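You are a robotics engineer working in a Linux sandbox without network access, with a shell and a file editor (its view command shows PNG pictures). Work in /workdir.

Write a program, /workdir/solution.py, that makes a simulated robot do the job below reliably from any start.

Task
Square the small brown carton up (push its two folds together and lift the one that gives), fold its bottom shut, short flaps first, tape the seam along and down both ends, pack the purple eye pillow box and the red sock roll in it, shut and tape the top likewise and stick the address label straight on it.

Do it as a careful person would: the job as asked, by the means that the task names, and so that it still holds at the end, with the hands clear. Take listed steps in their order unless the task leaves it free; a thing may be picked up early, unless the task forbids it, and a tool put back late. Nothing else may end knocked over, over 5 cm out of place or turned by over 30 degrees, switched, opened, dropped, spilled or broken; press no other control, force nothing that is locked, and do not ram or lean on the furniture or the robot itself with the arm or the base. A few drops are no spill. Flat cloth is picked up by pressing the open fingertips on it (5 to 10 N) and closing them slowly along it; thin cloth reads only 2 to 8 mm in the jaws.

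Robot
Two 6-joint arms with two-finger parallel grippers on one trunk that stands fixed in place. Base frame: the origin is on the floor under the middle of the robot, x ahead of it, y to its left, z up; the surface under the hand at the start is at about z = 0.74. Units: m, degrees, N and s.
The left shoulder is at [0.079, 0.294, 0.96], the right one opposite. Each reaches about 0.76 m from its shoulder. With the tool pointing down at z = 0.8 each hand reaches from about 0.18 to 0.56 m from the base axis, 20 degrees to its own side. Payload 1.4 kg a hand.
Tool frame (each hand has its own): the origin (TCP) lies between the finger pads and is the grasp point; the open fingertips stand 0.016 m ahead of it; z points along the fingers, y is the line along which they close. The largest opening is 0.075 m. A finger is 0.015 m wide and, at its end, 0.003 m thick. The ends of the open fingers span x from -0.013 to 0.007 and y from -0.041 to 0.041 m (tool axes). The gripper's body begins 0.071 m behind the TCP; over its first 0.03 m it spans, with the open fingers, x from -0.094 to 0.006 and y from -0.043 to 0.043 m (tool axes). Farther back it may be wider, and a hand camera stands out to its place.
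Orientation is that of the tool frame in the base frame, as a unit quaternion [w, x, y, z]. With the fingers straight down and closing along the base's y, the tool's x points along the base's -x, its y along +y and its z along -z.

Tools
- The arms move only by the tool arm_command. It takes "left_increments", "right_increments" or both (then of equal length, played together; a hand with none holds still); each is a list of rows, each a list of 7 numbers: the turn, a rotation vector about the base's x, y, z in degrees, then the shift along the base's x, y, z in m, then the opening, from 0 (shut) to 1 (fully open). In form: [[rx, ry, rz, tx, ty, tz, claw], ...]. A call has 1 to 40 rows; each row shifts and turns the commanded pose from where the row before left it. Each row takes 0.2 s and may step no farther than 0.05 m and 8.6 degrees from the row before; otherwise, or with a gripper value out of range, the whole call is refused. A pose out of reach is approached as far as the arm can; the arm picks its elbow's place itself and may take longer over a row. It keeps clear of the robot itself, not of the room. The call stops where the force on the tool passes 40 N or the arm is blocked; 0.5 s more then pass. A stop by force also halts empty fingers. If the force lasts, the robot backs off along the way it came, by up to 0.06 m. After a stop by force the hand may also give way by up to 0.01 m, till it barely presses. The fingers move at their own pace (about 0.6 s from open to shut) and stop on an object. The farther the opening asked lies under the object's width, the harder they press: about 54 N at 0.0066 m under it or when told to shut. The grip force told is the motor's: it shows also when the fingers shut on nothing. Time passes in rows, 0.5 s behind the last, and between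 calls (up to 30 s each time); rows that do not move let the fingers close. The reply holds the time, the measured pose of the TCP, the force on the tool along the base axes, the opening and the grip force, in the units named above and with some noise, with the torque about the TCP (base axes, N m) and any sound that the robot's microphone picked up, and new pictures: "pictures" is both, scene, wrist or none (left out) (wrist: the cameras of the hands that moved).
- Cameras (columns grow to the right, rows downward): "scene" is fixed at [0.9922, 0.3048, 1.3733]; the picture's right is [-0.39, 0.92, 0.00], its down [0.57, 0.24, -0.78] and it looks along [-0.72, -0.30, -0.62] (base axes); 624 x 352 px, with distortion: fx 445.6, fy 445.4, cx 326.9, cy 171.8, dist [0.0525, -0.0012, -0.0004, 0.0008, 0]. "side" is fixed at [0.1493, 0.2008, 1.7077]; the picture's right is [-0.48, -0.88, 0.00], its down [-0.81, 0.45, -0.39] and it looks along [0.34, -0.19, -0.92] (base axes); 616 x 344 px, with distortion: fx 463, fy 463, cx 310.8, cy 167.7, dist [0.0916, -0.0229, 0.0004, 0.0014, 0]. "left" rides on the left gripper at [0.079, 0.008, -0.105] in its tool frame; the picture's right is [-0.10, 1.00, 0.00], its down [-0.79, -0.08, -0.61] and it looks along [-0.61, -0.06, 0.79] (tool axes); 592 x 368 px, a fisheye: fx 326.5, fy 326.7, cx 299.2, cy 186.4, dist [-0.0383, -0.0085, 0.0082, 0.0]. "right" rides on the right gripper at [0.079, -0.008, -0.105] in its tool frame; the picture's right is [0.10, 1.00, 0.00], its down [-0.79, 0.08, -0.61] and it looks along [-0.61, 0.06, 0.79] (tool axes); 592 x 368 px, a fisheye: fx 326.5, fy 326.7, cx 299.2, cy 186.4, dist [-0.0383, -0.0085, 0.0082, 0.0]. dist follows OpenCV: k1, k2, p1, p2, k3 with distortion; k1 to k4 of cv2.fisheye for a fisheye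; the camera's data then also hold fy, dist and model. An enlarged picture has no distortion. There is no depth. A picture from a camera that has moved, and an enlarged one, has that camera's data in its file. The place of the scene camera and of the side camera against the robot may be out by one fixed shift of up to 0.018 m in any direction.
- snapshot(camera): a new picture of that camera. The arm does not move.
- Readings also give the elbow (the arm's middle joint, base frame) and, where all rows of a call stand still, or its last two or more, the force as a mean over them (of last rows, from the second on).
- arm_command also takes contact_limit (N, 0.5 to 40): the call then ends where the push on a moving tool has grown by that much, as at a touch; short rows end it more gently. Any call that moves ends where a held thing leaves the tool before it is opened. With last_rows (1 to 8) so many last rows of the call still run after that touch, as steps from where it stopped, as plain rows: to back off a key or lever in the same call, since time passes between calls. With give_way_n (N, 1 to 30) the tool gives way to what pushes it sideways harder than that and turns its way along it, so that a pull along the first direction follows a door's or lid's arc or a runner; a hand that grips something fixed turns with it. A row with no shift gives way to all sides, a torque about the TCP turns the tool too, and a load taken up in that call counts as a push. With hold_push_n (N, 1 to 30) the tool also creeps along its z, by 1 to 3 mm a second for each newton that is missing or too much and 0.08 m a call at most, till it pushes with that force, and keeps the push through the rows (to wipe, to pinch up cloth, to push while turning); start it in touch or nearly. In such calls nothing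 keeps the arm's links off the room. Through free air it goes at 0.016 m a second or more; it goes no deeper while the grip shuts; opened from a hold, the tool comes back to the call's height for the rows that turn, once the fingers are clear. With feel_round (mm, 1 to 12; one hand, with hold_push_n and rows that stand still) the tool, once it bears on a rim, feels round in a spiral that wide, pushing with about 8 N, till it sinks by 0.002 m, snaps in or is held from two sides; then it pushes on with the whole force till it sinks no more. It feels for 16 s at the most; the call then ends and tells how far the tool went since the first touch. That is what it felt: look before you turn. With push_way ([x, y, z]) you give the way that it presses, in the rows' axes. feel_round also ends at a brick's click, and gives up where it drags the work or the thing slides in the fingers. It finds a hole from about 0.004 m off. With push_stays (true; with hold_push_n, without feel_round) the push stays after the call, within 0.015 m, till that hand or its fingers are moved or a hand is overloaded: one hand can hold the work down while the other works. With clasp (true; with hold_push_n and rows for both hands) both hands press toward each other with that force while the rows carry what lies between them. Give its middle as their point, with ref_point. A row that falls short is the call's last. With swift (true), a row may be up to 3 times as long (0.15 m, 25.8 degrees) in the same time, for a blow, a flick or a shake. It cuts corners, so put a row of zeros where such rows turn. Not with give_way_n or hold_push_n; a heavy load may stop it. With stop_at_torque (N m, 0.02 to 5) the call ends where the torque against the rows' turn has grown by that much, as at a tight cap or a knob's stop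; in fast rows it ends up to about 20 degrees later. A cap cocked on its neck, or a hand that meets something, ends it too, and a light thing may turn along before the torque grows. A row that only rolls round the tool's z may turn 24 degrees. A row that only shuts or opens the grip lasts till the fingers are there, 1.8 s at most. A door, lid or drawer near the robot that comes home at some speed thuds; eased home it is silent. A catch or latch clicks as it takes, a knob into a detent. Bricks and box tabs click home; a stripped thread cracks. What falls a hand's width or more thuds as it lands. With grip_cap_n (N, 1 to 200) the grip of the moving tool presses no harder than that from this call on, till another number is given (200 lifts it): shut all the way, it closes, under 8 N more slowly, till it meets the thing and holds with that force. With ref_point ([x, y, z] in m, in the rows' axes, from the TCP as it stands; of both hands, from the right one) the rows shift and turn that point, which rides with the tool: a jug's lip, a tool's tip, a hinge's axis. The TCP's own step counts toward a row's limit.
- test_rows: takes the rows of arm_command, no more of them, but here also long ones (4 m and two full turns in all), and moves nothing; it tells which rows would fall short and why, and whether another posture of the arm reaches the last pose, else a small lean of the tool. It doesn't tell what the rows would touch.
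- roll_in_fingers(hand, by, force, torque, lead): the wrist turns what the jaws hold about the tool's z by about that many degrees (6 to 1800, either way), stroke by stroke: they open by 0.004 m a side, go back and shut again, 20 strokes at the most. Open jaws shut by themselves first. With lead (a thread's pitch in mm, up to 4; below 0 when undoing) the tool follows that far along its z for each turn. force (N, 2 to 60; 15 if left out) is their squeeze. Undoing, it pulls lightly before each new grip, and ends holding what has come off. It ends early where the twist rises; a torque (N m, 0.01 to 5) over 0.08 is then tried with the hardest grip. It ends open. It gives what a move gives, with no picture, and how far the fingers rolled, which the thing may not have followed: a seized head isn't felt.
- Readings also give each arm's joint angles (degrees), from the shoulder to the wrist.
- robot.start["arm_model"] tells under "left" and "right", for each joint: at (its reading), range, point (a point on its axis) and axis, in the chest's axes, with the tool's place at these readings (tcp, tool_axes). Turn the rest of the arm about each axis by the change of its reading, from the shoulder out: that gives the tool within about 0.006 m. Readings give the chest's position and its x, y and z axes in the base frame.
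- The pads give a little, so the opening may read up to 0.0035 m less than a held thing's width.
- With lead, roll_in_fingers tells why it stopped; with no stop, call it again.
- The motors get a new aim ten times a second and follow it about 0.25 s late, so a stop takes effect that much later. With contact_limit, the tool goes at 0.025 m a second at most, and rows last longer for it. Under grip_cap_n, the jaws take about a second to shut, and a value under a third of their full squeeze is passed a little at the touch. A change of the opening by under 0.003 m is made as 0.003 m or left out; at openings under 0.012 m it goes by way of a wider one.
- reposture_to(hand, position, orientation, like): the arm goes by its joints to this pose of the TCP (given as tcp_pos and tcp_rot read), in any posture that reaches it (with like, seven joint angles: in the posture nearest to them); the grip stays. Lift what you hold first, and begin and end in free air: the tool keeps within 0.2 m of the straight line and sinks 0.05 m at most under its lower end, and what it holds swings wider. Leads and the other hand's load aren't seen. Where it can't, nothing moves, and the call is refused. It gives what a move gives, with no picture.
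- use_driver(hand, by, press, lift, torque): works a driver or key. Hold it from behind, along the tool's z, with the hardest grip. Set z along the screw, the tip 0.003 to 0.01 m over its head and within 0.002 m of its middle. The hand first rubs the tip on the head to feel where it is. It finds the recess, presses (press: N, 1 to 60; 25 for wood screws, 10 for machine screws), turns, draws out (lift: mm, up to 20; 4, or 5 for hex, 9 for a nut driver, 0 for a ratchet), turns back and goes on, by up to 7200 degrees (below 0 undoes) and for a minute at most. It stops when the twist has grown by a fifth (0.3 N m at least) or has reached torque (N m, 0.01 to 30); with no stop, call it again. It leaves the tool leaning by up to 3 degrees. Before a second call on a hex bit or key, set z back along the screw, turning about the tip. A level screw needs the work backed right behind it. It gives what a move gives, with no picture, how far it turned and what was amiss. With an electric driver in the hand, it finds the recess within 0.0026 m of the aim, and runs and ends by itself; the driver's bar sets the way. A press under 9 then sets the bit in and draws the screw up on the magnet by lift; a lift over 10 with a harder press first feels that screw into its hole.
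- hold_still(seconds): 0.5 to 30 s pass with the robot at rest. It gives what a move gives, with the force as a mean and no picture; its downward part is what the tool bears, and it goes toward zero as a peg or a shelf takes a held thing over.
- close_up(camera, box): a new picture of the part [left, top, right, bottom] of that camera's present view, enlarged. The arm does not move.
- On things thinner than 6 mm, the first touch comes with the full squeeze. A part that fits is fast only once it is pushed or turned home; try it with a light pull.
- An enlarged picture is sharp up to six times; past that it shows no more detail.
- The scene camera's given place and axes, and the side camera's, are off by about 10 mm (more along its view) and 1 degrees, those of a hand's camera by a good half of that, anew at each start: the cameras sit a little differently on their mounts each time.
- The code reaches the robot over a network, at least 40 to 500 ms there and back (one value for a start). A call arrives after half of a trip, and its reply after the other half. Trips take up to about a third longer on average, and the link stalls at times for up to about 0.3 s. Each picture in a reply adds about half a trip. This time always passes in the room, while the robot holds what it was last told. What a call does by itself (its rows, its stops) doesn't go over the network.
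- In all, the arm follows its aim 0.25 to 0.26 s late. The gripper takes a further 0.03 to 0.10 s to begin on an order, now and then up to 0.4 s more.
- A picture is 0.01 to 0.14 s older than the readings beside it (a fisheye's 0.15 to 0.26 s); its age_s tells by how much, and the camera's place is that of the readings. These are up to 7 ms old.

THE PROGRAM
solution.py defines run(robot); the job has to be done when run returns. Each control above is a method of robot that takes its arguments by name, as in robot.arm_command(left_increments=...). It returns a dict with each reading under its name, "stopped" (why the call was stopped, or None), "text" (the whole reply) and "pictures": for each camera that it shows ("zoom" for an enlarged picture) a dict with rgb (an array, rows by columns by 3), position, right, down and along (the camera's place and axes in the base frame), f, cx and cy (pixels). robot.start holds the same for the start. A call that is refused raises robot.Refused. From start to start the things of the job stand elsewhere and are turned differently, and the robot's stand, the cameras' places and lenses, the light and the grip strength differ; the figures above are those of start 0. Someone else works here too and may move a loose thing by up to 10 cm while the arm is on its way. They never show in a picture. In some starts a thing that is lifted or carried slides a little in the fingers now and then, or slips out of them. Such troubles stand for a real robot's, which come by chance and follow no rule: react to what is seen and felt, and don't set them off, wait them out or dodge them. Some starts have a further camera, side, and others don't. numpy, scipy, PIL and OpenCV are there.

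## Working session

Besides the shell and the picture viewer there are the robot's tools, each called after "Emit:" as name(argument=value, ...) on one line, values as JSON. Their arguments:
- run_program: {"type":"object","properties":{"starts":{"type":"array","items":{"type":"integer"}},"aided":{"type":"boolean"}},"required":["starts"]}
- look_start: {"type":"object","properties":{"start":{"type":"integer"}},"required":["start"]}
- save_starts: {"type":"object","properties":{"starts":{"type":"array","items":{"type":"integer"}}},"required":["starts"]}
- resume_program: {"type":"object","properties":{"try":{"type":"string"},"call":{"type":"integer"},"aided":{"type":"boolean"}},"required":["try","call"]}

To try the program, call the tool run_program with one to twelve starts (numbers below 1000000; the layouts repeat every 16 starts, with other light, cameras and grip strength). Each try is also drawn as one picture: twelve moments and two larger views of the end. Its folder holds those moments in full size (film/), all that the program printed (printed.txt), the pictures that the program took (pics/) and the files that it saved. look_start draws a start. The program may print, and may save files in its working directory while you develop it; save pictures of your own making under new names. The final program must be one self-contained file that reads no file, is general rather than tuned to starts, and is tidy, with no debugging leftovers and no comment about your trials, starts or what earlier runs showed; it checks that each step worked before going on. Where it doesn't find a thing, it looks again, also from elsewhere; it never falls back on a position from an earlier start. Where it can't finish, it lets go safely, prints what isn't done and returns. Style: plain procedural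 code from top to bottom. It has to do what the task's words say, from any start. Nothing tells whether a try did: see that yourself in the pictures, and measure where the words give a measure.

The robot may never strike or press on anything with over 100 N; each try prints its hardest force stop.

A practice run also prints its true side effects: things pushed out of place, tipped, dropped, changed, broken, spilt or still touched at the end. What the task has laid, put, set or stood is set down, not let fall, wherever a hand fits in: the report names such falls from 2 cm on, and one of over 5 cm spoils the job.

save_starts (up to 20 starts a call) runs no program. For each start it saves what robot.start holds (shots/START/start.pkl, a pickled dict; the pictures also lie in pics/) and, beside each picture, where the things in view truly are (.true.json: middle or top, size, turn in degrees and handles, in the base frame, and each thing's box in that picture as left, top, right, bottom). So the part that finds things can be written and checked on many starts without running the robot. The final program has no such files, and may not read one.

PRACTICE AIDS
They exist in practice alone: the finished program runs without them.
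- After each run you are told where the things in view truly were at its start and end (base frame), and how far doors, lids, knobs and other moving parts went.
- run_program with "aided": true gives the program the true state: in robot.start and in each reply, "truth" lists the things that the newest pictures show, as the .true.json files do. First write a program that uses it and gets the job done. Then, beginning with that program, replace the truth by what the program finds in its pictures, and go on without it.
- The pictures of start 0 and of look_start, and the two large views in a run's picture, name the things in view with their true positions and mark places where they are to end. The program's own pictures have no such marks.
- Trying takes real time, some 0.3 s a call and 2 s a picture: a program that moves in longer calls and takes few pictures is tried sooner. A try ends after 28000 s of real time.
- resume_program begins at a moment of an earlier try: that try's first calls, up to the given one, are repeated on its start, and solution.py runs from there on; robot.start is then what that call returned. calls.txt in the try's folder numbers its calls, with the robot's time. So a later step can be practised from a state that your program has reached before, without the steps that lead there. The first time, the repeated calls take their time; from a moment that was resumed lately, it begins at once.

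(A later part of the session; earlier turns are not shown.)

View /tmp/m.png

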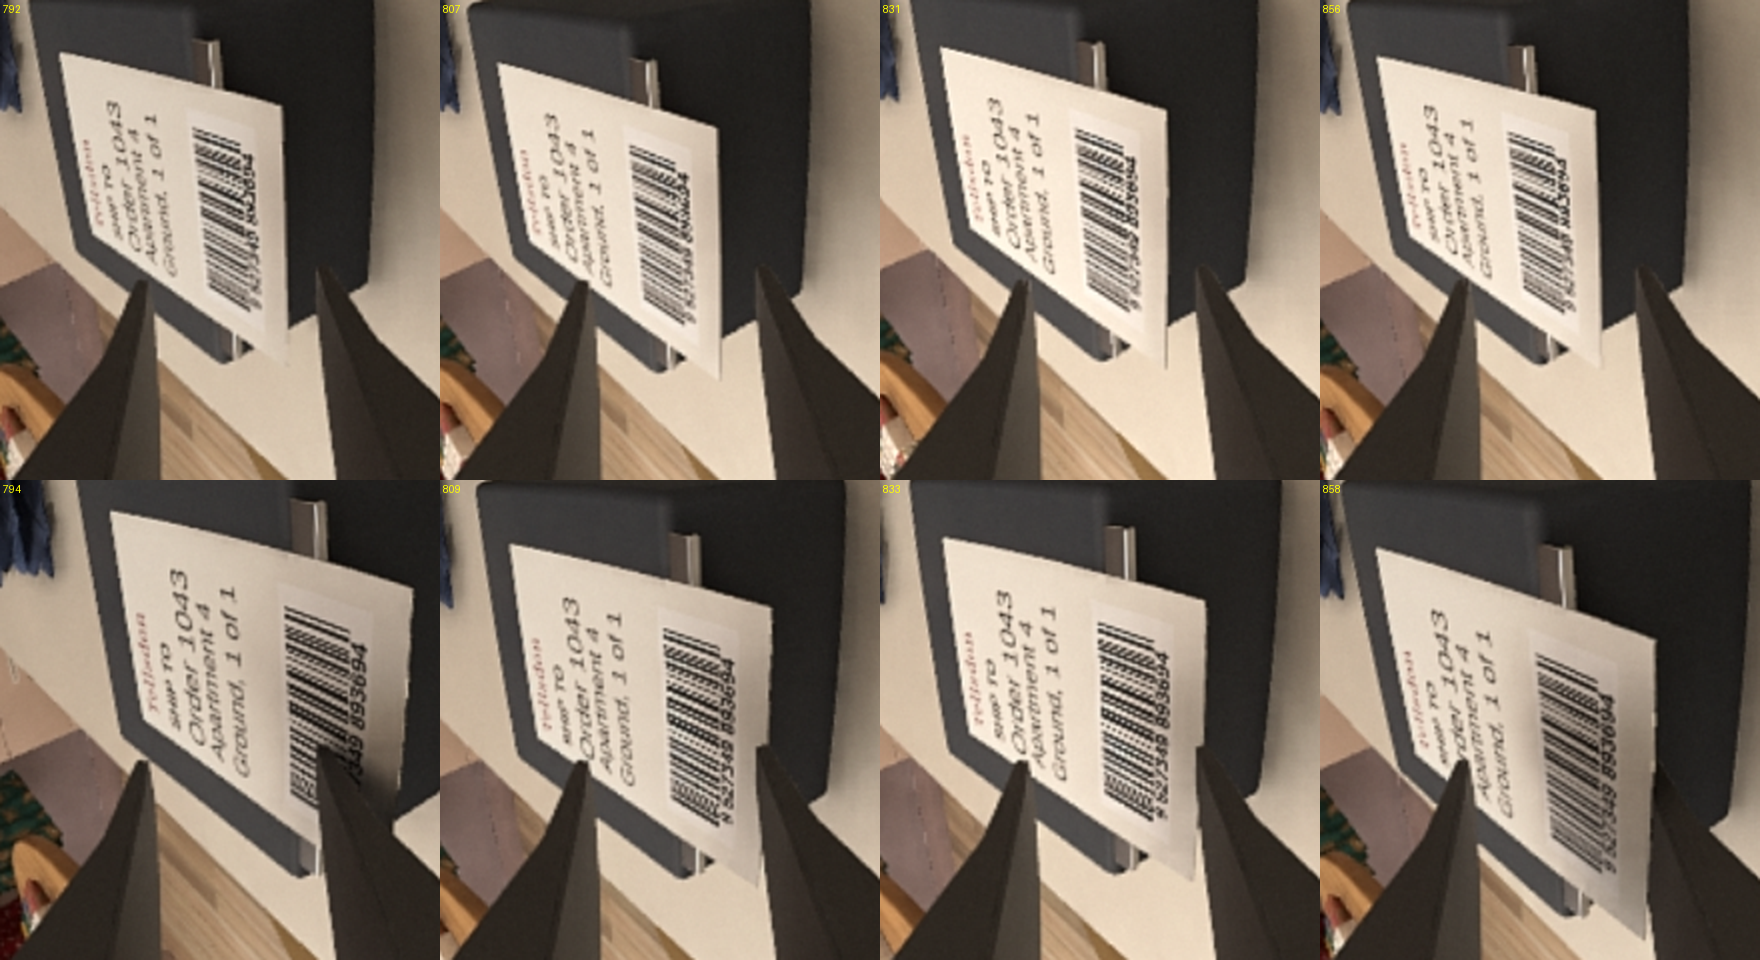

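```bash
cd /workdir && cat dev/e_find.py
```

```text
# ---------------------------------------------------------------- finding the loose things
# Each thing's frame has x along its length and z up. The gun's x runs from the handle to the roller,
# the label's from its free end to its far end.

def brick(*half):
    return block(*[(-h, h) for h in half])


def disc(x, y, radius, zs):
    return [(x + radius * math.cos(a), y + radius * math.sin(a), z) for a in np.arange(16) * math.pi / 8 for z in zs]


SHAPES = dict(box=[("purple", brick(0.0625, 0.026, 0.018)), ("light", block((-0.038, 0.038), (-0.017, 0.017), (0.018,)))],
              sock=[("wool", brick(0.058, 0.013, 0.008) + brick(0.047, 0.026, 0.009) + brick(0.047, 0.015, 0.02)),
                    ("light", block((-0.02, 0.02), (-0.022, 0.022), (0.018,)))],
              gun=[("red", block((-0.153, -0.029), (-0.029, -0.004), (-0.014, 0.014))),
                   ("orange", disc(0.0355, 0.009, 0.0545, (-0.023, 0.025))), ("red", disc(0.0355, 0.009, 0.037, (0.027,)))],
              label=[("dark", block((-0.033, 0.085), (-0.06, 0.06), (-0.075, -0.001))), ("light", block((-0.057, 0.057), (-0.038, 0.038), (0,)))])
BULK = dict(box=[((0, 0, 0), (0.0625, 0.026, 0.018))], sock=[((0, 0, 0), (0.058, 0.026, 0.02))],
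            gun=[((0.0355, 0.009, 0), (0.05, 0.05, 0.029)), ((-0.09, -0.0165, 0), (0.063, 0.014, 0.016)), ((0.12, -0.04, 0), (0.033, 0.022, 0.027))],
            label=[((0.026, 0, -0.038), (0.059, 0.06, 0.037)), ((0, 0, 0), (0.057, 0.038, 0.001))])
HANDS = dict(gun="right", sock="right", box="left", label="left")
LEVELS = dict(box=0.018, sock=0.02, gun=0.029, label=0.075)


def colours(view):
    """For each colour of the things, how much each pixel speaks for it or against it; 0 where the arms hide it."""
    if "colours" not in view:
        red, blue = (view["tint"] - S["brown"][view["hand"]]).transpose(2, 0, 1)
        bright = cv2.GaussianBlur(view["rgb"], (0, 0), 0.7).max(2)
        grey = np.minimum(0.2 - np.abs(red + 0.22), 0.25 - np.abs(blue - 0.35)) / 0.05
        dark = np.minimum((0.53 - bright / np.percentile(bright[view["hidden"] == 0], 75)) / 0.08, grey)
        found = dict(purple=np.minimum((blue - 0.55) / 0.12, (0.22 - np.abs(red)) / 0.06), red=(red - 0.38) / 0.15,
                     orange=np.minimum((-0.22 - blue) / 0.12, (0.55 - red) / 0.1), dark=dark)
        found["light"] = -0.5 * np.clip(np.max(list(found.values()), 0), 0, 1)
        found.update(card=np.maximum(4 * view["like"] - 1.2, found["orange"]), paper=1 - 4 * view["like"], wool=found["red"])
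        view["colours"] = {name: np.clip(c, -0.6, 1) * (1 - view["hidden"]) for name, c in found.items()}
    return view["colours"]


def paint(outlines, size):
    """For each pixel, one more than the number of the last outline that covers it."""
    canvas = np.zeros(size[::-1], np.uint8)
    for k, outline in outlines:
        cv2.fillConvexPoly(canvas, cv2.convexHull((outline * 16).astype(np.int32)), k + 1, shift=4)
    return canvas


def likeness(views, parts, T=np.eye(4)):
    """How much the pixels speak for convex parts at T, how many of their coloured ones show, and how many they have."""
    total = np.zeros(3)
    for view in views:
        outlines = [np.clip(project(view["pic"], view["C"], apply(T, points)), -200, 800) for _, points in parts]
        low = np.vstack(outlines).min(0).astype(int) - 1
        names = list(dict.fromkeys(colour for colour, _ in parts))
        canvas = paint([(names.index(colour), o - low) for (colour, _), o in zip(parts, outlines)], np.vstack(outlines).max(0).astype(int) + 2 - low)
        (u, v), (rows, columns) = np.maximum(low, 0), view["hidden"].shape
        within = canvas[v - low[1]:max(0, rows - low[1]), u - low[0]:max(0, columns - low[0])]
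        window = np.s_[v:v + within.shape[0], u:u + within.shape[1]]
        for k, colour in enumerate(names, 1):
            total[0] += colours(view)[colour][window][within == k].sum()
            if colour != "light":
                total[1:] += (1 - view["hidden"][window][within == k]).sum(), np.count_nonzero(canvas == k)
    return total


def shows(views, parts, T, least=0.35, share=0.3):
    speaks, shown, covered = likeness(views, parts, T)
    S["why"] = "%.2f/%.2f" % (speaks / max(shown, 1), shown / max(covered, 1))  # dev
    return speaks > least * shown and shown > share * covered


def climb(worth, x, steps, halvings):
    """Moves the numbers x to where they are worth the most, in ever smaller steps."""
    x, best = np.array(x, float), worth(x)
    for k in range(halvings):
        moves = [s * d / 2 ** k for d in np.diag(steps) for s in (1, -1)]
        for _ in range(12):
            last = best
            for d in moves:
                value = worth(x + d)
                if value > best:
                    x, best = x + d, value
            if best == last:
                break
    return best, x


def spot(views, name, near=None):
    """The pose of a thing that lies on the table, within 0.14 m of near if that is given; None where it does not show."""
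    z = TABLE + LEVELS[name]
    x, y = np.meshgrid(np.arange(0.1, 0.9, CELL), np.arange(-0.8, 0.8, CELL), indexing="ij")
    possible = (x > S["mat"][0] - 0.2) & (x < 0.78) & (np.abs(y - S["mat"][1] - 0.2 * SIGN[HANDS[name]]) < 0.42)
    if near is not None:
        possible &= np.hypot(x - near[0, 3], y - near[1, 3]) < 0.14
    for view in views:
        gun = [apply(S["items"]["gun"], points) for _, points in SHAPES["gun"] if "gun" in S["items"]]
        colours(view)["wool"] = colours(view)["red"] * ~grow(hull_mask(view["pic"], view["C"], gun), 6)
    maps = []
    for colour, points in SHAPES[name]:
        laid = [level_map(view, colours(view)[colour], z + 0.7 * np.max(points, 0)[2]) for view in views]
        maps.append((sum(c * shown for c, shown in laid) / np.maximum(sum(shown for _, shown in laid), 1)).astype(np.float32))
    starts = []
    for yaw in range(-90, 90 if name in ("box", "sock") else 270, 12):
        canvas = paint(enumerate((np.array(points) @ turn(EZ, yaw).T)[:, 1::-1] / CELL + 40 for _, points in SHAPES[name]), (81, 81))
        total = possible * sum(cv2.filter2D(m, -1, (canvas == k).astype(np.float32)) for k, m in enumerate(maps, 1))
        starts.append((x.flat[total.argmax()], y.flat[total.argmax()], yaw))

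    def placed(p):
        return pose(turn(EZ, p[2]), (p[0], p[1], z))

    def worth(p):
        return likeness(views, SHAPES[name], placed(p))[0]

    rough = max((climb(worth, p, (0.008, 0.008, 6), 1) for p in sorted(starts, key=worth)[-5:]), key=lambda found: found[0])
    T = placed(climb(worth, rough[1], (0.004, 0.004, 3), 4)[1])
    return T if shows(views, SHAPES[name], T) else None


def bulk(name, T):
    return [(T @ pose(np.eye(3), centre), vec(*half)) for centre, half in BULK[name]]


def note_item(name, T):
    S["items"][name], S["things"][name] = T, bulk(name, T)


def search(names):
    """Looks over the table, from more and more places, till these things are found."""
    looks = (-0.09, 0.3, 0), (0.04, 0.4, 20), (-0.1, 0.45, -20), (0.05, 0.22, 0), (-0.08, 0.08, 0), (0.12, 0.4, -25)
    for hand in SIGN:
        wanted, views = [name for name in names if HANDS[name] == hand], []
        for k, (x, y, turned) in enumerate(looks):
            if not wanted:
                break
            try:
                views.append(watch(hand, vec(S["mat"][0] + x, S["mat"][1] + SIGN[hand] * y, TABLE), 0.4, 60, SIGN[hand] * turned))
            except Trouble:
                continue
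            for name in list(wanted) if k else []:
                T = spot(views, name)
                if T is not None:
                    note_item(name, T)
                    wanted.remove(name)
        if wanted:
            raise Trouble(f"the {wanted[0]} is not to be seen")


def locate(name):
    """Takes a close look at a thing, following it where it no longer lies as it was last seen."""
    for k, turned in enumerate((0, 30, -30, 0, 30, -30)):
        near = S["items"][name]
        target = apply(near, dict(gun=(-0.02, 0, 0)).get(name, (0, 0, 0)))
        T = spot([watch(HANDS[name], target, 0.27 + 0.05 * (name == "gun") + 0.04 * (k % 3), 62, turned)], name, near)
        if T is not None:
            note_item(name, T)
            tell_item(name)  # dev
            if np.linalg.norm((T - near)[:3, 3]) < 0.025:
                return T
        elif k in (1, 3):
            search([name])
    raise Trouble(f"the {name} is not to be seen well")


def survey():
    """Notes the leaflet that stands behind the mat, what may lie behind that, and the things of the job."""
    x, y = S["mat"]
    S["things"]["leaflet"] = [(pose(turn(EY, 20), (x + 0.235, y + 0.05, 0.873)), vec(0.012, 0.28, 0.145))]
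    search(list(HANDS))
    behind = max(x + 0.27, max(box_corners(slab)[:, 0].max() for name in HANDS for slab in S["things"][name]) + 0.02)
    S["things"]["clutter"] = [(pose(np.eye(3), (behind + 0.15, y, TABLE)), vec(0.15, 0.7, 0.15))]


def flap_contrast(view, slabs, k):
    """How clearly the picture shows card that ends at the three free edges of a flap."""
    (T, half), eye, t, total = slabs[4 + k], view["C"][:3, 3], np.linspace(-0.9, 0.9, 18)[:, None], 0
    for way, out in ((EX, EZ), (EZ, EX), (EZ, -EX)):
        points = apply(T, (t * way + out) * half)
        at, inner = (project(view["pic"], view["C"], p) for p in (points, points - 0.005 * T[:3, :3] @ out))
        along = np.gradient(at, axis=0)
        length = np.linalg.norm(along, axis=1)
        normal = along[:, ::-1] * (1, -1) / length[:, None]
        normal *= np.sign(((at - inner) * normal).sum(1))[:, None]
        far = np.linalg.norm(points - eye, axis=1)
        shown = cast(slabs[:4 + k] + slabs[5 + k:], eye, (points - eye) / far[:, None]) > far - 0.002
        shown &= (at > 4).all(1) & (at < np.array(view["hidden"].shape[::-1]) - 5).all(1) & (sample(view["hidden"], at) < 0.1)
        if shown.sum() > 3:
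            tones = np.array([sample(view["tone"], at + d * normal)[shown].mean(0) for d in (-3, -1.5, 0, 1.5, 3)])
            step = np.linalg.norm(tones[2:] - tones[:-2], axis=1).max()
            card = sample(view["like"], at - 4 * normal)[shown].mean()
            total += (min(step, 0.5) * min(1, 2 * card) - 0.1) * length[shown].sum()
    return total


def fit_carton(views, guess, loose, free):
    """Near a guess, how well the carton suits the pictures, how clearly they show it, and its pose, skew and flaps."""
    skew, flaps, centre = S["carton"]["skew"], S["carton"]["flaps"].copy(), guess[:3, 3] * (1, 1, 0)

    def placed(x):
        return pose(turn(EZ, x[2]), centre + (x[0], x[1], 0)) @ shifted(guess, -centre), x[3] if loose else skew, flaps

    def panels(x):
        return [("card", box_corners(slab)) for slab in carton_slabs(*placed(x))]

    def contrast(k, angle):
        flaps[k] = angle
        slabs = carton_slabs(*placed(x))
        return sum(flap_contrast(view, slabs, k) for view in views) * (1 - abs(angle - S["carton"]["flaps"][k]) / 220)

    worth, x = climb(lambda x: likeness(views, panels(x))[0], (0, 0, 0, skew), (0.02, 0.02, 6, 12), 3)
    for reaches in ((10, 6, 4), (6, 4, 3)):
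        for k in free:
            flaps[k] = max(range(-6, 136 if k % 2 else 94, 3), key=lambda angle: contrast(k, angle))
        x, share = fit_edges(views, lambda x: (carton_slabs(*placed(x)), [v["C"] for v in views]), x, (0.01, 0.01, 4, 6), reaches)
    return worth * share, shows(views, panels(x), np.eye(4), 0.5) * share, placed(x)


def see_carton(*guesses, free=()):
    """Looks at the carton with both hands and notes how it lies.

    A guess is a pose of the carton, which may be off by a shift and a turn on the table. The free flaps may stand at any angle.
    Till its short bottom flaps are down the opened carton may be skewed, which shows at the corners behind the open fingers.
    """
    loose, best = S["carton"]["skew"] > 25 and S["carton"]["flaps"][[1, 3]].min() < 60, 0.25
    for turned in (0, 25, -25, 10):
        target = middle() + 0.01 * EZ
        try:
            S["views"] = [watch(hand, target, 0.38, 55, SIGN[hand] * turned) for hand in SIGN]
        except Trouble:
            withdraw()
            continue
        views = S["views"] + ([look_with_shut_fingers("right")] if loose or free else [])
        _, clear, state = max((fit_carton(views, T, loose, free) for T in guesses or [S["carton"]["T"]]), key=lambda fit: fit[0])
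        if clear > best:
            note_carton(*state)
            best = clear if np.linalg.norm((middle() - target)[:2]) < 0.06 else 0.25
        tell_carton(views, clear, target)  # dev
        if best > (0.5 if turned else 0.58):
            return
    raise Trouble("the carton does not lie as it should")
```

```bash
cd /workdir
cat dev/t90.py; cat dev/t60.py | head -60; cat r.sh b.sh; cat dev/b_move.py
```

```text
from t60 import *
import json, glob, os
def load_pic(path):
    p=json.load(open(path[:-4]+'.json')); p['rgb']=np.array(Image.open(path).convert('RGB')); return p
def fresh():
    S.clear(); S.update(errors={h:USUAL.copy() for h in SIGN}, brown={}, grey={}, things={}, items={}, push={h:(TIP,np.zeros(3)) for h in SIGN}, weight={h:(TIP,np.zeros(3)) for h in SIGN})
def pair(l,r):
    pics=dict(left=load_pic(l),right=load_pic(r))
    q={h:joints_for(h,camera_pose(pics[h])@inv(mount(h,np.zeros(18))))[0] for h in SIGN}
    return [make_view(h,pics[h],{k:0.075 for k in SIGN},true_links(OTHER[h],q[OTHER[h]])) for h in SIGN]
def first_pair(run,k=0):
    return pair(*[sorted(glob.glob(f'{run}/pics/*_{h}.png'))[1+k] for h in SIGN])
from t50 import *
def state(p): S.clear(); S.update(pickle.load(open('/workdir/runs/'+p+'.pkl','rb')))
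def put_carton(x,y,hd):
    T=S["carton"]["T"]; note_carton(T); note_carton(on_table(x,y,hd)@inv(footing())@T)
if __name__=='__main__':
    for p in ('093_start52/ready','093_start48/ready','093_start55/ready'):
        state(p); print(p,S['mat'],{k:(T[:2,3].round(3),round(yaw_of(T))) for k,T in S['items'].items()},S['things']['clutter'][0][0][0,3]-0.15,S['places'])
#!/bin/bash
# r.sh xNN run state : build with RUN/N0 set from the log of that run; prints the call to resume from
cd /workdir; n=$(grep "^== $3 " runs/$2/log.txt | tail -1 | awk '{print $NF}'); ./b.sh $1; echo "RUN='$2'; N0=$n; STATE='$3'" >> solution.py; echo "resume $2 $n"
#!/bin/bash
# b.sh xNN : build solution.py from parts + experiment
cd /workdir/dev; cat [a-i]_*.py dbg.py $1.py > ../solution.py; python3 -m py_compile ../solution.py


# ---------------------------------------------------------------- motion
# Poses are true ones in the base frame; S["errors"] turns them into what each arm reads.

S = {}
OTHER = {"left": "right", "right": "left"}
TIP = vec(0, 0, 0.013)
STIFFNESS = vec(80, 80, 80, 10, 10, 10)
STICK = vec(0.2, 0.47, 0.38, 0.45, 0.35, 0.35)
MOST_LEAD = vec(6, 6, 6, 14, 14, 10)
TRUNK = [(pose(np.eye(3), (0.02, 0, 0.845)), vec(0.14, 0.42, 0.03)), (pose(np.eye(3), (-0.02, 0, 1.1)), vec(0.04, 0.04, 0.4))]
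TRUNK += [(pose(np.eye(3), (0.07, y, 0.94)), vec(0.042, 0.042, 0.065)) for y in (0.3, -0.3)]


class Trouble(Exception):
    pass


def begin(robot):
    S.clear()
    S.update(robot=robot, reply=robot.start, claw={h: 1.0 for h in SIGN}, load={h: None for h in SIGN}, held={h: None for h in SIGN},
             errors={h: np.zeros(18) for h in SIGN}, things={}, items={}, heard=[], astray=set(), looking=set(), grey={}, brown={},
             goal={}, told={}, lead={}, drag={}, push={}, weight={h: (TIP, np.zeros(3)) for h in SIGN})
    take_stock(SIGN)


def stand(hand, errors):
    shoulder = pose(np.eye(3), (0.06, 0.3 * SIGN[hand], 0.96))
    return shoulder @ pose(rot(np.radians(errors[6:9])), errors[9:12] / 1000) @ inv(shoulder)


def true_links(hand, q, errors=None):
    errors = S["errors"][hand] if errors is None else errors
    return stand(hand, errors) @ np.array(links(hand, q + errors[:6]))


def joints(hand, T):
    """The joint readings at which the tool truly is at T, and their margin to the limits."""
    errors = S["errors"][hand]
    q = joints_for(hand, inv(stand(hand, errors)) @ T)
    return q[0] - errors[:6], min(q[1] + 8, np.min(q[0] - errors[:6] - LOW), np.min(HIGH - q[0] + errors[:6]))


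def tool(hand):
    return true_links(hand, joints_for(hand, read_pose(S["reply"], hand))[0])[-1]


def at_tip(R, p, point=TIP):
    return pose(R, np.asarray(p, float) - R @ point)


def shifted(T, d):
    return pose(T[:3, :3], T[:3, 3] + np.asarray(d, float))


def backed(T, d):
    return shifted(T, -d * T[:3, 2])


def raised(hand, T, rise):
    """The pose with the fingertips higher by rise, pitched as little as the arm's reach asks."""
    across = np.cross(EZ, T[:3, 3] - (0.06, 0.3 * SIGN[hand], 0))
    ways = [at_tip(turn(across, pitch) @ T[:3, :3], apply(T, TIP) + rise * EZ) for pitch in (0, -3, 3, -6, 6, -10, 10, -15, 15)]
    return max(ways, key=lambda W: min(joints(hand, W)[1], 6))


def between(A, B, t):
    R = rot(unrot(B[:3, :3] @ A[:3, :3].T) * t) @ A[:3, :3]
    return pose(R, A[:3, 3] + t * (B[:3, 3] - A[:3, 3]))


def gap(A, B):
    return np.linalg.norm(B[:3, 3] - A[:3, 3]), math.degrees(np.linalg.norm(unrot(B[:3, :3] @ A[:3, :3].T)))


def levers(hand, q, point):
    """For each joint, the degrees that it gives to a force at a point of the tool and to a torque."""
    frames = np.array(links(hand, q))
    axes = frames[range(6), :3, (2, 1, 1, 1, 2, 0)] * vec(-SIGN[hand], 1, 1, 1, SIGN[hand], -SIGN[hand])[:, None]
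    return np.degrees(np.c_[np.cross(axes, apply(frames[6], point) - frames[:6, :3, 3]), axes] / STIFFNESS[:, None])


def strain(hand, q):
    """How far the joints' aims must run ahead for the hand to bear its load and give its push."""
    return sum((levers(hand, q, point)[:, :3] @ force for point, force in (S["weight"][hand], S["push"][hand]) if force.any()), np.zeros(6))


def mend(hands, gain=1.0):
    """Lets the joints' aims run ahead by what the soft joints trail, leaving a push as strong as it is."""
    for h in hands:
        (point, force), goal, now = S["push"][h], S["goal"][h], tool(h)
        way = force / max(np.linalg.norm(force), 1e-9)
        trail = joints(h, shifted(goal, way * ((apply(now, point) - apply(goal, point)) @ way)))[0] - joints(h, now)[0]
        S["lead"][h] = np.clip(S["lead"][h] + gain * trail, -MOST_LEAD, MOST_LEAD)


def anchor(hand):
    """Takes the place where the hand has come to rest as its goal; its aim stays."""
    S["lead"][hand] = S["lead"][hand] + joints(hand, S["goal"][hand])[0] - joints(hand, tool(hand))[0]
    S["goal"][hand] = tool(hand)


def push(hand, force=(0, 0, 0), point=TIP):
    S["push"][hand] = (point, np.array(force, float))


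def relax(hands):
    for hand in hands:
        S["lead"][hand] = np.zeros(6)
        push(hand)


def move(paths, claw=None, step=0.02, wait=0, **options):
    """Leads the hands through their lists of poses together."""
    paths = {h: (list(p) if isinstance(p, list) else [p]) for h, p in paths.items()}
    for h, c in (claw or {}).items():
        S["claw"][h] = float(np.clip(c, 0, 1))
        paths.setdefault(h, [S["goal"][h]])
    S["looking"] -= set(paths)
    track = {h: [S["goal"][h]] for h in paths}
    for k in range(max(len(p) for p in paths.values())):
        legs = {h: (track[h][-1], p[min(k, len(p) - 1)]) for h, p in paths.items()}
        gaps = [gap(*leg) for leg in legs.values()]
        n = max(1, math.ceil(max(max(d / step, a / min(7.5, 300 * step)) for d, a in gaps) - 1e-6))
        for h, leg in legs.items():
            track[h] += [between(*leg, (i + 1) / n) for i in range(n)]
    told = {}
    for h, poses in track.items():
        audit(h, poses)  # dev
        if joints(h, poses[-1])[1] < min(-2, joints(h, poses[0])[1] - 1):
            raise Trouble(f"the {h} arm does not reach")
        angles = np.array([q + strain(h, q) for q in (joints(h, T)[0] for T in poses)]) + S["lead"][h]
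        fading = np.clip(1 - np.arange(len(poses)) / min(len(poses) - 1, 4), 0, 1)
        angles += fading[:, None] * (joints_for(h, S["told"][h])[0] - STICK * S["drag"][h] - angles[0])
        told[h] = [S["told"][h]]
        for last, q in zip(angles, angles[1:]):
            S["drag"][h] = np.clip(S["drag"][h] + (q - last) / 0.2, -1, 1)
            told[h].append(links(h, np.clip(q + STICK * S["drag"][h], LOW + 1, HIGH - 1))[-1])
    stopped = play(told, wait, options)
    if stopped:
        take_stock(SIGN)
        S["astray"] |= set(SIGN)
        raise Trouble("a move was " + stopped[:100])
    S["goal"].update({h: poses[-1] for h, poses in track.items()})
    S["told"].update({h: poses[-1] for h, poses in told.items()})


def play(told, wait, options):
    """Sends the arms' aims as rows, going on past a row that falls a little short and where only the card slid off a finger.

    Returns why it stopped, or None.
    """
    rows, legs = {h: [] for h in told}, []
    for k, ends in enumerate(zip(*(zip(poses, poses[1:]) for poses in told.values())), 1):
        n = math.ceil(max(max(d / 0.048, a / 8.4, 0.5) for d, a in (gap(A, B) for A, B in ends)))
        legs += [k] * n
        for h, (A, B) in zip(told, ends):
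            rows[h] += [(np.r_[np.degrees(unrot(B[:3, :3] @ A[:3, :3].T)), B[:3, 3] - A[:3, 3]] / n).round(7).tolist() + [S["claw"][h]]] * n
    rows, legs = {h: r + [[0.0] * 6 + [S["claw"][h]]] * wait for h, r in rows.items()}, legs + legs[-1:] * wait
    k, missed = 0, 0.0
    while k < len(legs):
        S["reply"] = S["robot"].arm_command(**{h + "_increments": r[k:k + 40] for h, r in rows.items()}, **options)
        text, stopped = S["reply"]["text"], S["reply"]["stopped"]
        S["heard"] += re.findall(r"rip|snap|thud", text.partition("heard")[2])
        if stopped and ("left the tool" not in stopped or any(S["held"][h] and h + " hand" in stopped for h in told)):
            return stopped
        if stopped:
            row = re.search(r"row (\d+)", stopped)
            leg = legs[min(k + (int(row[1]) if row else 40), len(legs)) - 1]
            rest = {h: poses[leg:] for h, poses in told.items()}
            resting = [S["told"][OTHER[h]] for h in told for _ in rest[h]]
            return play({h: [read_pose(S["reply"], h)] + rest.get(h, resting) for h in SIGN}, wait, options)
        short = re.search(r"out of reach.*?row (\d+).*?short by ([\d.]+) m", text)
        if short:
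            S["astray"] |= set(told)
            missed += float(short[2]) + 0.003
            if missed > 0.05:
                return "out of reach"
        k += int(short[1]) if short else 40
    return None


def realign(hand):
    """In free air, sets the arm's aim anew after rows that fell short."""
    position, orientation = S["told"][hand][:3, 3], np.roll(Rotation.from_matrix(S["told"][hand][:3, :3]).as_quat(), 1)
    try:
        S["reply"] = S["robot"].reposture_to(hand=hand, position=position.tolist(), orientation=orientation.tolist(),
                                             like=list(S["reply"][hand + "_joint angles"]))
        S["astray"].discard(hand)
    except S["robot"].Refused:
        pass


def take_stock(hands):
    relax(hands)
    S["goal"].update({h: tool(h) for h in hands})
    S["drag"].update({h: np.zeros(6) for h in hands})
    S["told"].update({h: read_pose(S["reply"], h) for h in hands})


def settle(targets, tries=3, tolerance=0.002):
    """In free air, takes out what the soft joints leave between the aim and the tool."""
    for _ in range(tries):
        off = {h: T for h, T in targets.items() if max(gap(tool(h), T)[0] / tolerance, gap(tool(h), T)[1] / 1.5) > 1}
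        if not off:
            break
        mend(off)
        move(off)


def hand_balls(width):
    """Balls (x, y, z, radius) that cover a hand, in its tool frame."""
    balls = [(-0.044, 0, -0.12, 0.036), (-0.044, 0, -0.165, 0.042), (0.088, 0, -0.12, 0.018),
             (0.055, 0, -0.124, 0.012), (0.025, 0, -0.127, 0.012), (0, 0, -0.128, 0.012)]
    for s in (-1, 1):
        y = s * width / 2
        balls += [(-0.001, y + s * 0.002, 0.009, 0.006), (-0.005, y + s * 0.003, -0.006, 0.01),
                  (-0.011, y + s * 0.005, -0.025, 0.015), (-0.008, y + s * 0.01, -0.05, 0.016),
                  (-0.036, y + s * 0.01, -0.05, 0.016)]
        balls += [(x, s * max(width / 2 + 0.012, 0.029), -0.08, 0.022) for x in (-0.008, -0.044, -0.08)]
    return np.array(balls)


def arm_balls(hand, q, loaded=True):
    frames = true_links(hand, q)
    balls = hand_balls(0.075 * S["claw"][hand])
    if loaded and S["load"][hand] is not None:
        balls = np.vstack([balls, S["load"][hand]])
    parts = [(frames[6], balls),
             (frames[3], np.array([(0, 0, 0, 0.042), (0.03, 0, 0.04, 0.035), (0.074, 0, 0.045, 0.038)])),
             (frames[2], np.array([(0, 0, 0, 0.05)] + [(x, 0, 0.06, 0.04) for x in (0.02, 0.08, 0.14, 0.2)])),
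             (frames[1], np.array([(0, 0, z, 0.045) for z in (0.07, 0.135, 0.2)]))]
    return np.vstack([np.column_stack([apply(T, b[:, :3]), b[:, 3]]) for T, b in parts])


def arm_at(hand, T):
    return arm_balls(hand, joints(hand, T)[0])


def aim_at(hand, T, force, point=TIP):
    """The arm's balls where its motors aim while it gives a force; it is these that the robot keeps apart."""
    q = joints(hand, T)[0]
    return arm_balls(hand, q + levers(hand, q, point)[:, :3] @ force, loaded=False)


def apart(a, b):
    """The least distance between two sets of balls."""
    return (np.linalg.norm(a[:, None, :3] - b[None, :, :3], axis=2) - a[:, None, 3] - b[None, :, 3]).min()


def room(balls, slabs):
    """The least distance between balls and slabs."""
    T, half = np.array([s[0] for s in slabs]), np.array([s[1] for s in slabs])
    d = np.abs(np.einsum("sbi,sij->sbj", balls[None, :, :3] - T[:, None, :3, 3], T[:, :3, :3])) - half[:, None]
    return (np.linalg.norm(np.maximum(d, 0), axis=2) + np.minimum(d.max(2), 0) - balls[:, 3]).min()


def clearance(hand, q, skip=(), other=None):
    """How far an arm keeps from the table, the things on it, the robot's trunk and the other arm."""
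    balls = arm_balls(hand, q)
    slabs = list(TRUNK)
    slabs += [s for name, thing in S["things"].items() if name not in skip for s in thing]
    least = room(balls[:-3], slabs)
    if "table" not in skip:
        least = min(least, (balls[:, 2] - balls[:, 3]).min() - TABLE)
    if "arm" not in skip:
        least = min(least, apart(balls, arm_at(OTHER[hand], S["goal"][OTHER[hand]]) if other is None else other) - 0.02)
    return least


def route(hand, T, skip=(), spare=0.025):
    """Poses that lead the hand by its joints to T, clear of everything; None where there is no way."""
    a, b = joints(hand, S["goal"][hand])[0], joints(hand, T)[0]
    a, b = np.clip(a, LOW + 1.5, HIGH - 1.5), np.clip(b, LOW + 1.5, HIGH - 1.5)
    other = arm_at(OTHER[hand], S["goal"][OTHER[hand]])
    weight = vec(1, 1, 0.9, 0.5, 0.4, 0.25)
    ends = [(q, clearance(hand, q, skip, other) - 0.002) for q in (a, b)]

    def free(q):
        need = min([spare] + [c + 0.0012 * np.linalg.norm((q - e) * weight) for e, c in ends])
        return clearance(hand, q, skip, other) >= need

    def line(p, q):
        n = max(1, math.ceil(np.linalg.norm((q - p) * weight) / 2.5))
        return [p + (q - p) * (k + 1) / n for k in range(n)]

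    def open_line(p, q):
        points = line(p, q)
        return all(free(x) for k in (4, 2, 1, 3, 0) for x in points[k::5])

    way = [a, b]
    if not open_line(a, b):
        chance = np.random.default_rng(0)
        trees = [[(a, None)], [(b, None)]]
        for k in range(1500):
            side = k % 2
            centre = (a, b, (a + b) / 2 - (0, 25, 10, 0, 0, 0))[chance.integers(3)]
            q = np.clip(centre + chance.normal(size=6) * chance.uniform(3, 30) / weight ** 0.7, LOW + 5, HIGH - 5)
            q[2] = max(q[2], 35)
            near = [min(t, key=lambda node: np.linalg.norm((node[0] - q) * weight)) for t in trees]
            if not free(q) or not open_line(near[side][0], q):
                continue
            trees[side].append((q, near[side]))
            if open_line(q, near[1 - side][0]):
                way = [q]
                while near[0]:
                    way, near[0] = [near[0][0]] + way, near[0][1]
                while near[1]:
                    way, near[1] = way + [near[1][0]], near[1][1]
                break
        else:
            return None
        for _ in range(25):
            i, j = sorted(chance.uniform(0, len(way) - 1, 2))
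            p, q = (way[int(t)] + (way[int(t) + 1] - way[int(t)]) * (t % 1) for t in (i, j))
            if int(i) != int(j) and open_line(p, q):
                way = way[:int(i) + 1] + [p, q] + way[int(j) + 1:]
    points = [x for p, q in zip(way, way[1:]) for x in line(p, q)]
    poses, last = [], S["goal"][hand]
    for P, following in zip(*(lambda c: (c, c[1:]))([true_links(hand, q)[-1] for q in points])):
        d, angle = gap(last, following)
        if d > 0.04 or angle > 7.4:
            poses.append(P)
            last = P
    return poses + [T]


def travel(hand, T, claw=None, skip=(), step=0.04, exact=False):
    """Takes the hand to T through free air; the other one, if it has only been looking, makes way."""
    other = OTHER[hand]
    if joints(hand, T)[1] < 1:
        print("  pitched", hand, round(joints(hand, T)[1], 1), site())  # dev
        T = raised(hand, T, 0)
    if other in S["looking"] and apart(arm_at(hand, T), arm_at(other, S["goal"][other])) < 0.045:
        S["looking"].clear()
        travel(other, rest_pose(other))
    if claw is not None:
        S["claw"][hand], claw = max(claw, S["claw"][hand]), {hand: claw}
    poses = route(hand, T, skip) or route(hand, T, skip, 0.008)
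    if poses is None:
        raise Trouble(f"the {hand} arm finds no clear way")
    relax([hand])
    move({hand: poses}, claw, step)
    if hand in S["astray"]:
        print("  realign", hand, np.round(gap(tool(hand), T), 3))  # dev
        realign(hand)
    elif gap(tool(hand), T)[0] > 0.028 or gap(tool(hand), T)[1] > 8:
        S["astray"].add(hand)
        raise Trouble(f"the {hand} hand has met something")
    settle({hand: T}, *((3, 0.002) if exact else (1, 0.012)))
```

```bash
cd /workdir && ls runs/1[23]*/label.pkl | wc -l; ls runs/130_start191/; grep -h -A2 'label seen' runs/130_start*/log.txt | head -12; sed -n 1,200p dev/dbg.py | head -120
```

```text
45
back.pkl
box.pkl
calls.txt
clear.pkl
film
film.png
label.pkl
log.txt
margins.txt
pics
printed.txt
ready.pkl
shut1.pkl
shut2.pkl
sock.pkl
solution.py
stood.pkl
tape1.pkl
tape2.pkl
trouble1.pkl
turned.pkl
v_c01.pkl
v_c02.pkl
v_c03.pkl
v_c04.pkl
v_c05.pkl
v_c06.pkl
v_c07.pkl
v_c08.pkl
v_c09.pkl
v_c10.pkl
v_c11.pkl
v_c12.pkl
v_c13.pkl
v_c14.pkl
v_c15.pkl
v_c16.pkl
v_c17.pkl
v_c18.pkl
v_c19.pkl
v_c20.pkl
v_c21.pkl
v_c22.pkl
v_c23.pkl
v_h01gun.pkl
v_h02gun.pkl
v_h03sock.pkl
v_h04sock.pkl
v_h05sock.pkl
v_h06gun.pkl
v_h07gun.pkl
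v_h08box.pkl
v_h09box.pkl
v_h10box.pkl
v_h11box.pkl
v_h12sock.pkl
v_h13sock.pkl
v_h14sock.pkl
v_h15sock.pkl
v_h16gun.pkl
v_h17gun.pkl
v_h18label.pkl
v_h19label.pkl
v_h20gun.pkl
v_h21gun.pkl
v_pbox.pkl
v_psock.pkl
v_t0.pkl
v_t1.pkl
z_label.png
z_sock.png
z_tape1.png
z_tape2.png
label seen [ 6.  -2.   1.5] True 0.93/1.00
label (array([ 8., -1.,  0.]), 1.1, 0, [0.845, 0.845]) [[-157.0, 39.0, 136.0], [-40.0, -124.0, 121.0]] C [ 7. -2. -0.]
== label t 1232 real 89 call 761
--
label seen [ 7.  -4.  -1.5] True 0.96/1.00
label (array([ 8., -2.,  0.]), -1.2, 0, [0.845, 0.845]) [[-155.0, 44.0, 135.0], [-45.0, -117.0, 130.0]] C [ 6. -4. -0.]
== label t 1305 real 90 call 774
--
label seen [-6.  -4.   1.5] True 0.95/1.00
label (array([-4., -2.,  0.]), 0.3, 0, [0.845, 0.846]) [[-160.0, -24.0, 136.0], [-63.0, -131.0, 162.0]] C [ 6. -7. -0.]
== label t 1241 real 92 call 810
--


# ---- development helpers
import pickle, time
from PIL import Image
np.set_printoptions(precision=4, suppress=True, linewidth=200)
def shot(name, cam, box=None):
    r = S['robot'].snapshot(camera=cam) if box is None else S['robot'].close_up(camera=cam, box=[int(b) for b in box])
    p = dict(list(r['pictures'].values())[0])
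    Image.fromarray(p['rgb']).save(f'z_{name}.png')
    S['truth'] = r.get('truth')
    pickle.dump(dict(pic=p, reply={k: v for k, v in S['reply'].items() if k != 'pictures'}, truth=r.get('truth')), open(f'z_{name}.pkl', 'wb'))
    return p
def cam0(cam):
    if 'cams' not in S: S['cams'] = {}
    if cam not in S['cams']:
        S['cams'][cam] = S['robot'].start.get('pictures', {}).get(cam) or S['robot'].snapshot(camera=cam)['pictures'][cam]
    return S['cams'][cam]
def zoom(name, cam, centre, half):
    p = cam0(cam); T = camera_pose(p)
    c = project(p, T, np.array(centre, float)); h = half * p['f'] / np.linalg.norm(np.array(centre) - T[:3, 3])
    H, W = p['rgb'].shape[:2]
    return shot(name, cam, [max(0, c[0] - h), max(0, c[1] - h), min(W, c[0] + h), min(H, c[1] + h)])
def truth(name):
    for t in S.get('truth') or []:
        if t['name'].endswith(name): return t
def angles():
    out = []
    for t in S.get('truth') or []:
        n = t['name'].replace('small brown carton', 'C')
        if 'now' in t: out.append(''.join(w[0] for w in n.split()[1:]) + '=%.0f' % t['now'])
        elif n == 'C': out.insert(0, 'C %s yaw %s tilt %s' % (t['centre'], t['yaw'], t['tilt']))
    return ' '.join(out[:1] + sorted(out[1:]))
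def say(tag, *hands):
    r = S['reply']
    for h in hands:
        M, G = tool(h), S['goal'][h]
        print(tag, h[0], 't', r['time'], 'p', M[:3, 3], 'err', ((M[:3, 3] - G[:3, 3]) * 1000).round(1), round(gap(M, G)[1], 1), 'F', r[h + '_wrist_force'], 'w', r[h + '_grip_width'], 'm %.0f' % joints(h, M)[1], (r['stopped'] or '')[:90])
def log(*a):
    with open('log.txt', 'a') as f: f.write(' '.join(str(x) for x in a) + '\n')
print = log if not globals().get('OFFLINE') else print

def true_place():
    S['truth'] = S['robot'].start['truth']
    b = truth('back wall'); c = truth('back top flap')['centre']; a = truth('left wall')['centre']
    d = np.array(a) - b['centre']; yaw = math.degrees(math.atan2(d[1], d[0])) - 90
    m = np.array(b['centre']) + unit(d * (1, 1, 0)) * 0.075
    return vec(m[0], m[1], yaw)
def save_state(name='state'):
    pickle.dump({k: v for k, v in S.items() if k not in ('robot', 'views', 'cams')} | {'reply': {k: v for k, v in S['reply'].items() if k != 'pictures'}}, open(name + '.pkl', 'wb'))

def load_state(robot, path):
    S.clear(); S.update(pickle.load(open('/workdir/runs/' + path + '.pkl', 'rb'))); S['robot'] = Seen(robot)
    if 'left_tcp_pos' in robot.start: S['reply'] = robot.start
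    S.setdefault('push', {h: (TIP, np.zeros(3)) for h in SIGN}); S.setdefault('weight', {h: (TIP, np.zeros(3)) for h in SIGN})
    S.setdefault('grey',{h:GREY*45 for h in SIGN}); S.setdefault('heard',[]); S.setdefault('looking',set()); S.setdefault('astray',set()); S.setdefault('held', {h: None for h in SIGN})
    if 'drag' not in S:
        S['drag'] = {}; S['lead'] = {}; S['told'] = {}; take_stock(SIGN)
def draw_fit(v, slabs, C=None, inner=True, name=None):
    C = v['C'] if C is None else C
    im = v['pic']['rgb'].copy(); hid = v['hidden'] > 0; im[hid] = im[hid] // 4 * 3 + np.uint8([0, 0, 50])
    e = find_edges(v, C, slabs, 3)
    if e:
        for f, n, o, w in zip(e['found'], e['normal'], e['offset'], e['weight']):
            u = f - n * o; cv2.circle(im, (int(round(u[0])), int(round(u[1]))), 1, (0, 255, 0) if w > 0 and abs(o) < 1.8 else (255, 0, 0), -1)
    if name: Image.fromarray(im).save(f'z_{name}.png')
    return im
def keep_view(name, hand):
    v = look(hand); Image.fromarray(v['pic']['rgb']).save(f'z_{name}.png')
    pickle.dump(dict(pic=dict(v['pic']), C=v['C'], T=v['T'], q=v['q'], hand=hand), open(f'z_{name}.pkl', 'wb')); return v
def keep_zoom(name, hand, centre, half, aspect=0.65):
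    p = cam0(hand); C = tool(hand) @ mount(hand, S['errors'][hand]); c = project(p, C, np.array(centre, float)); h = half * p['f'] / np.linalg.norm(centre - C[:3, 3])
    box = [int(x) for x in (max(0, c[0] - h), max(0, c[1] - h * aspect), min(591, c[0] + h), min(367, c[1] + h * aspect))]
    z = dict(list(S['robot'].close_up(camera=hand, box=box)['pictures'].values())[0]); Image.fromarray(z['rgb']).save(f'z_{name}.png')
    N = tool(hand) ; told = read_pose(S['reply'], hand) @ mount(hand, np.zeros(18))
    pickle.dump(dict(pic=z, C=C @ inv(told) @ camera_pose(z), T=N, hand=hand), open(f'z_{name}.pkl', 'wb'))
ROLLER_=vec(0.141,-0.0495,0)
NAMES=['front','left','back','right']
def true_carton(tr=None, quiet=True):
    """(T, skew, flaps) from the truth of the scene and side cameras."""
    if tr is None:
        tr = []
        for cam in ('scene', 'side'):
            try: tr += S['robot'].snapshot(camera=cam).get('truth') or []
            except Exception: pass
        S['truth'] = list({t['name']: t for t in tr}.values())
    d = {t['name'].replace('small brown carton ', ''): t for t in tr}
    old = S.get('carton') or dict(T=np.eye(4), skew=90, flaps=np.zeros(8))
    skew = d['left wall']['now'] if 'left wall' in d else 180 - d['back wall']['now'] if 'back wall' in d else old['skew']
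    flaps = np.array(old['flaps'], float); A, B = [], []
    names = [f'{n} {e} flap' for e in ('bottom', 'top') for n in NAMES]
    for k, n in enumerate(names):
        if n in d: flaps[k] = d[n]['now']
    sl = carton_slabs(np.eye(4), skew, flaps)
    for k, n in enumerate(names):
        if n in d:
            T, h = sl[4 + k]; A += [apply(T, (0, 0, -h[2])), T[:3, 3]]; B += [d[n]['pivot'], d[n]['centre']]
    for k, n in ((0, 'small brown carton'), (1, 'left wall'), (2, 'back wall'), (3, 'right wall')):
        if n in d: A.append(sl[k][0][:3, 3]); B.append(d[n]['centre'])
    A, B = np.array(A), np.array(B); u, _, v = np.linalg.svd((B - B.mean(0)).T @ (A - A.mean(0)))
    R = u @ np.diag([1, 1, np.linalg.det(u @ v)]) @ v; T = pose(R, B.mean(0) - R @ A.mean(0))
    if not quiet: print('fit', np.abs(apply(T, A) - B).max().round(4), len(A))
    return dict(T=T, skew=skew, flaps=flaps)
def tell(tag):
    c = true_carton(); T = c['T']
    print(tag, 't', S['reply']['time'], 'at', T[:3, 3].round(3), 'x', T[:3, 0].round(2), 'z', T[:3, 2].round(2), 'skew', round(c['skew'], 1), c['flaps'].round(0)); return c
def true_things():
    for t in S['truth']:
        for key, name in (('tape gun', 'gun'), ('sock roll', 'sock'), ('pillow box', 'box'), ('feeder', 'feeder')):
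            if t['name'].endswith(key):
                S['things'][name] = [(pose(turn(EZ, t['yaw']), t['centre']), np.array(t['size']) / 2)]
        if t['name'].endswith('address label') and t['centre'][2] < 0.82:
            S['things']['label'] = [(pose(turn(EZ, t['yaw']), t['centre']), vec(0.038, 0.057, 0.002))]
        if t['name'].endswith('leaflet'):
            S['things']['leaflet'] = [(pose(turn(EZ, t['yaw'] + 90) @ turn(EY, 20), vec(*t['centre']) + (-0.035, 0, 0)), vec(0.012, 0.21, 0.145))]
class Spy:
    def __init__(s, robot): s.r = robot; s.start = robot.start; s.Refused = getattr(robot, 'Refused', None); s.n = 0
    def __getattr__(s, k):
        f = getattr(s.r, k)
        def g(**a):
```

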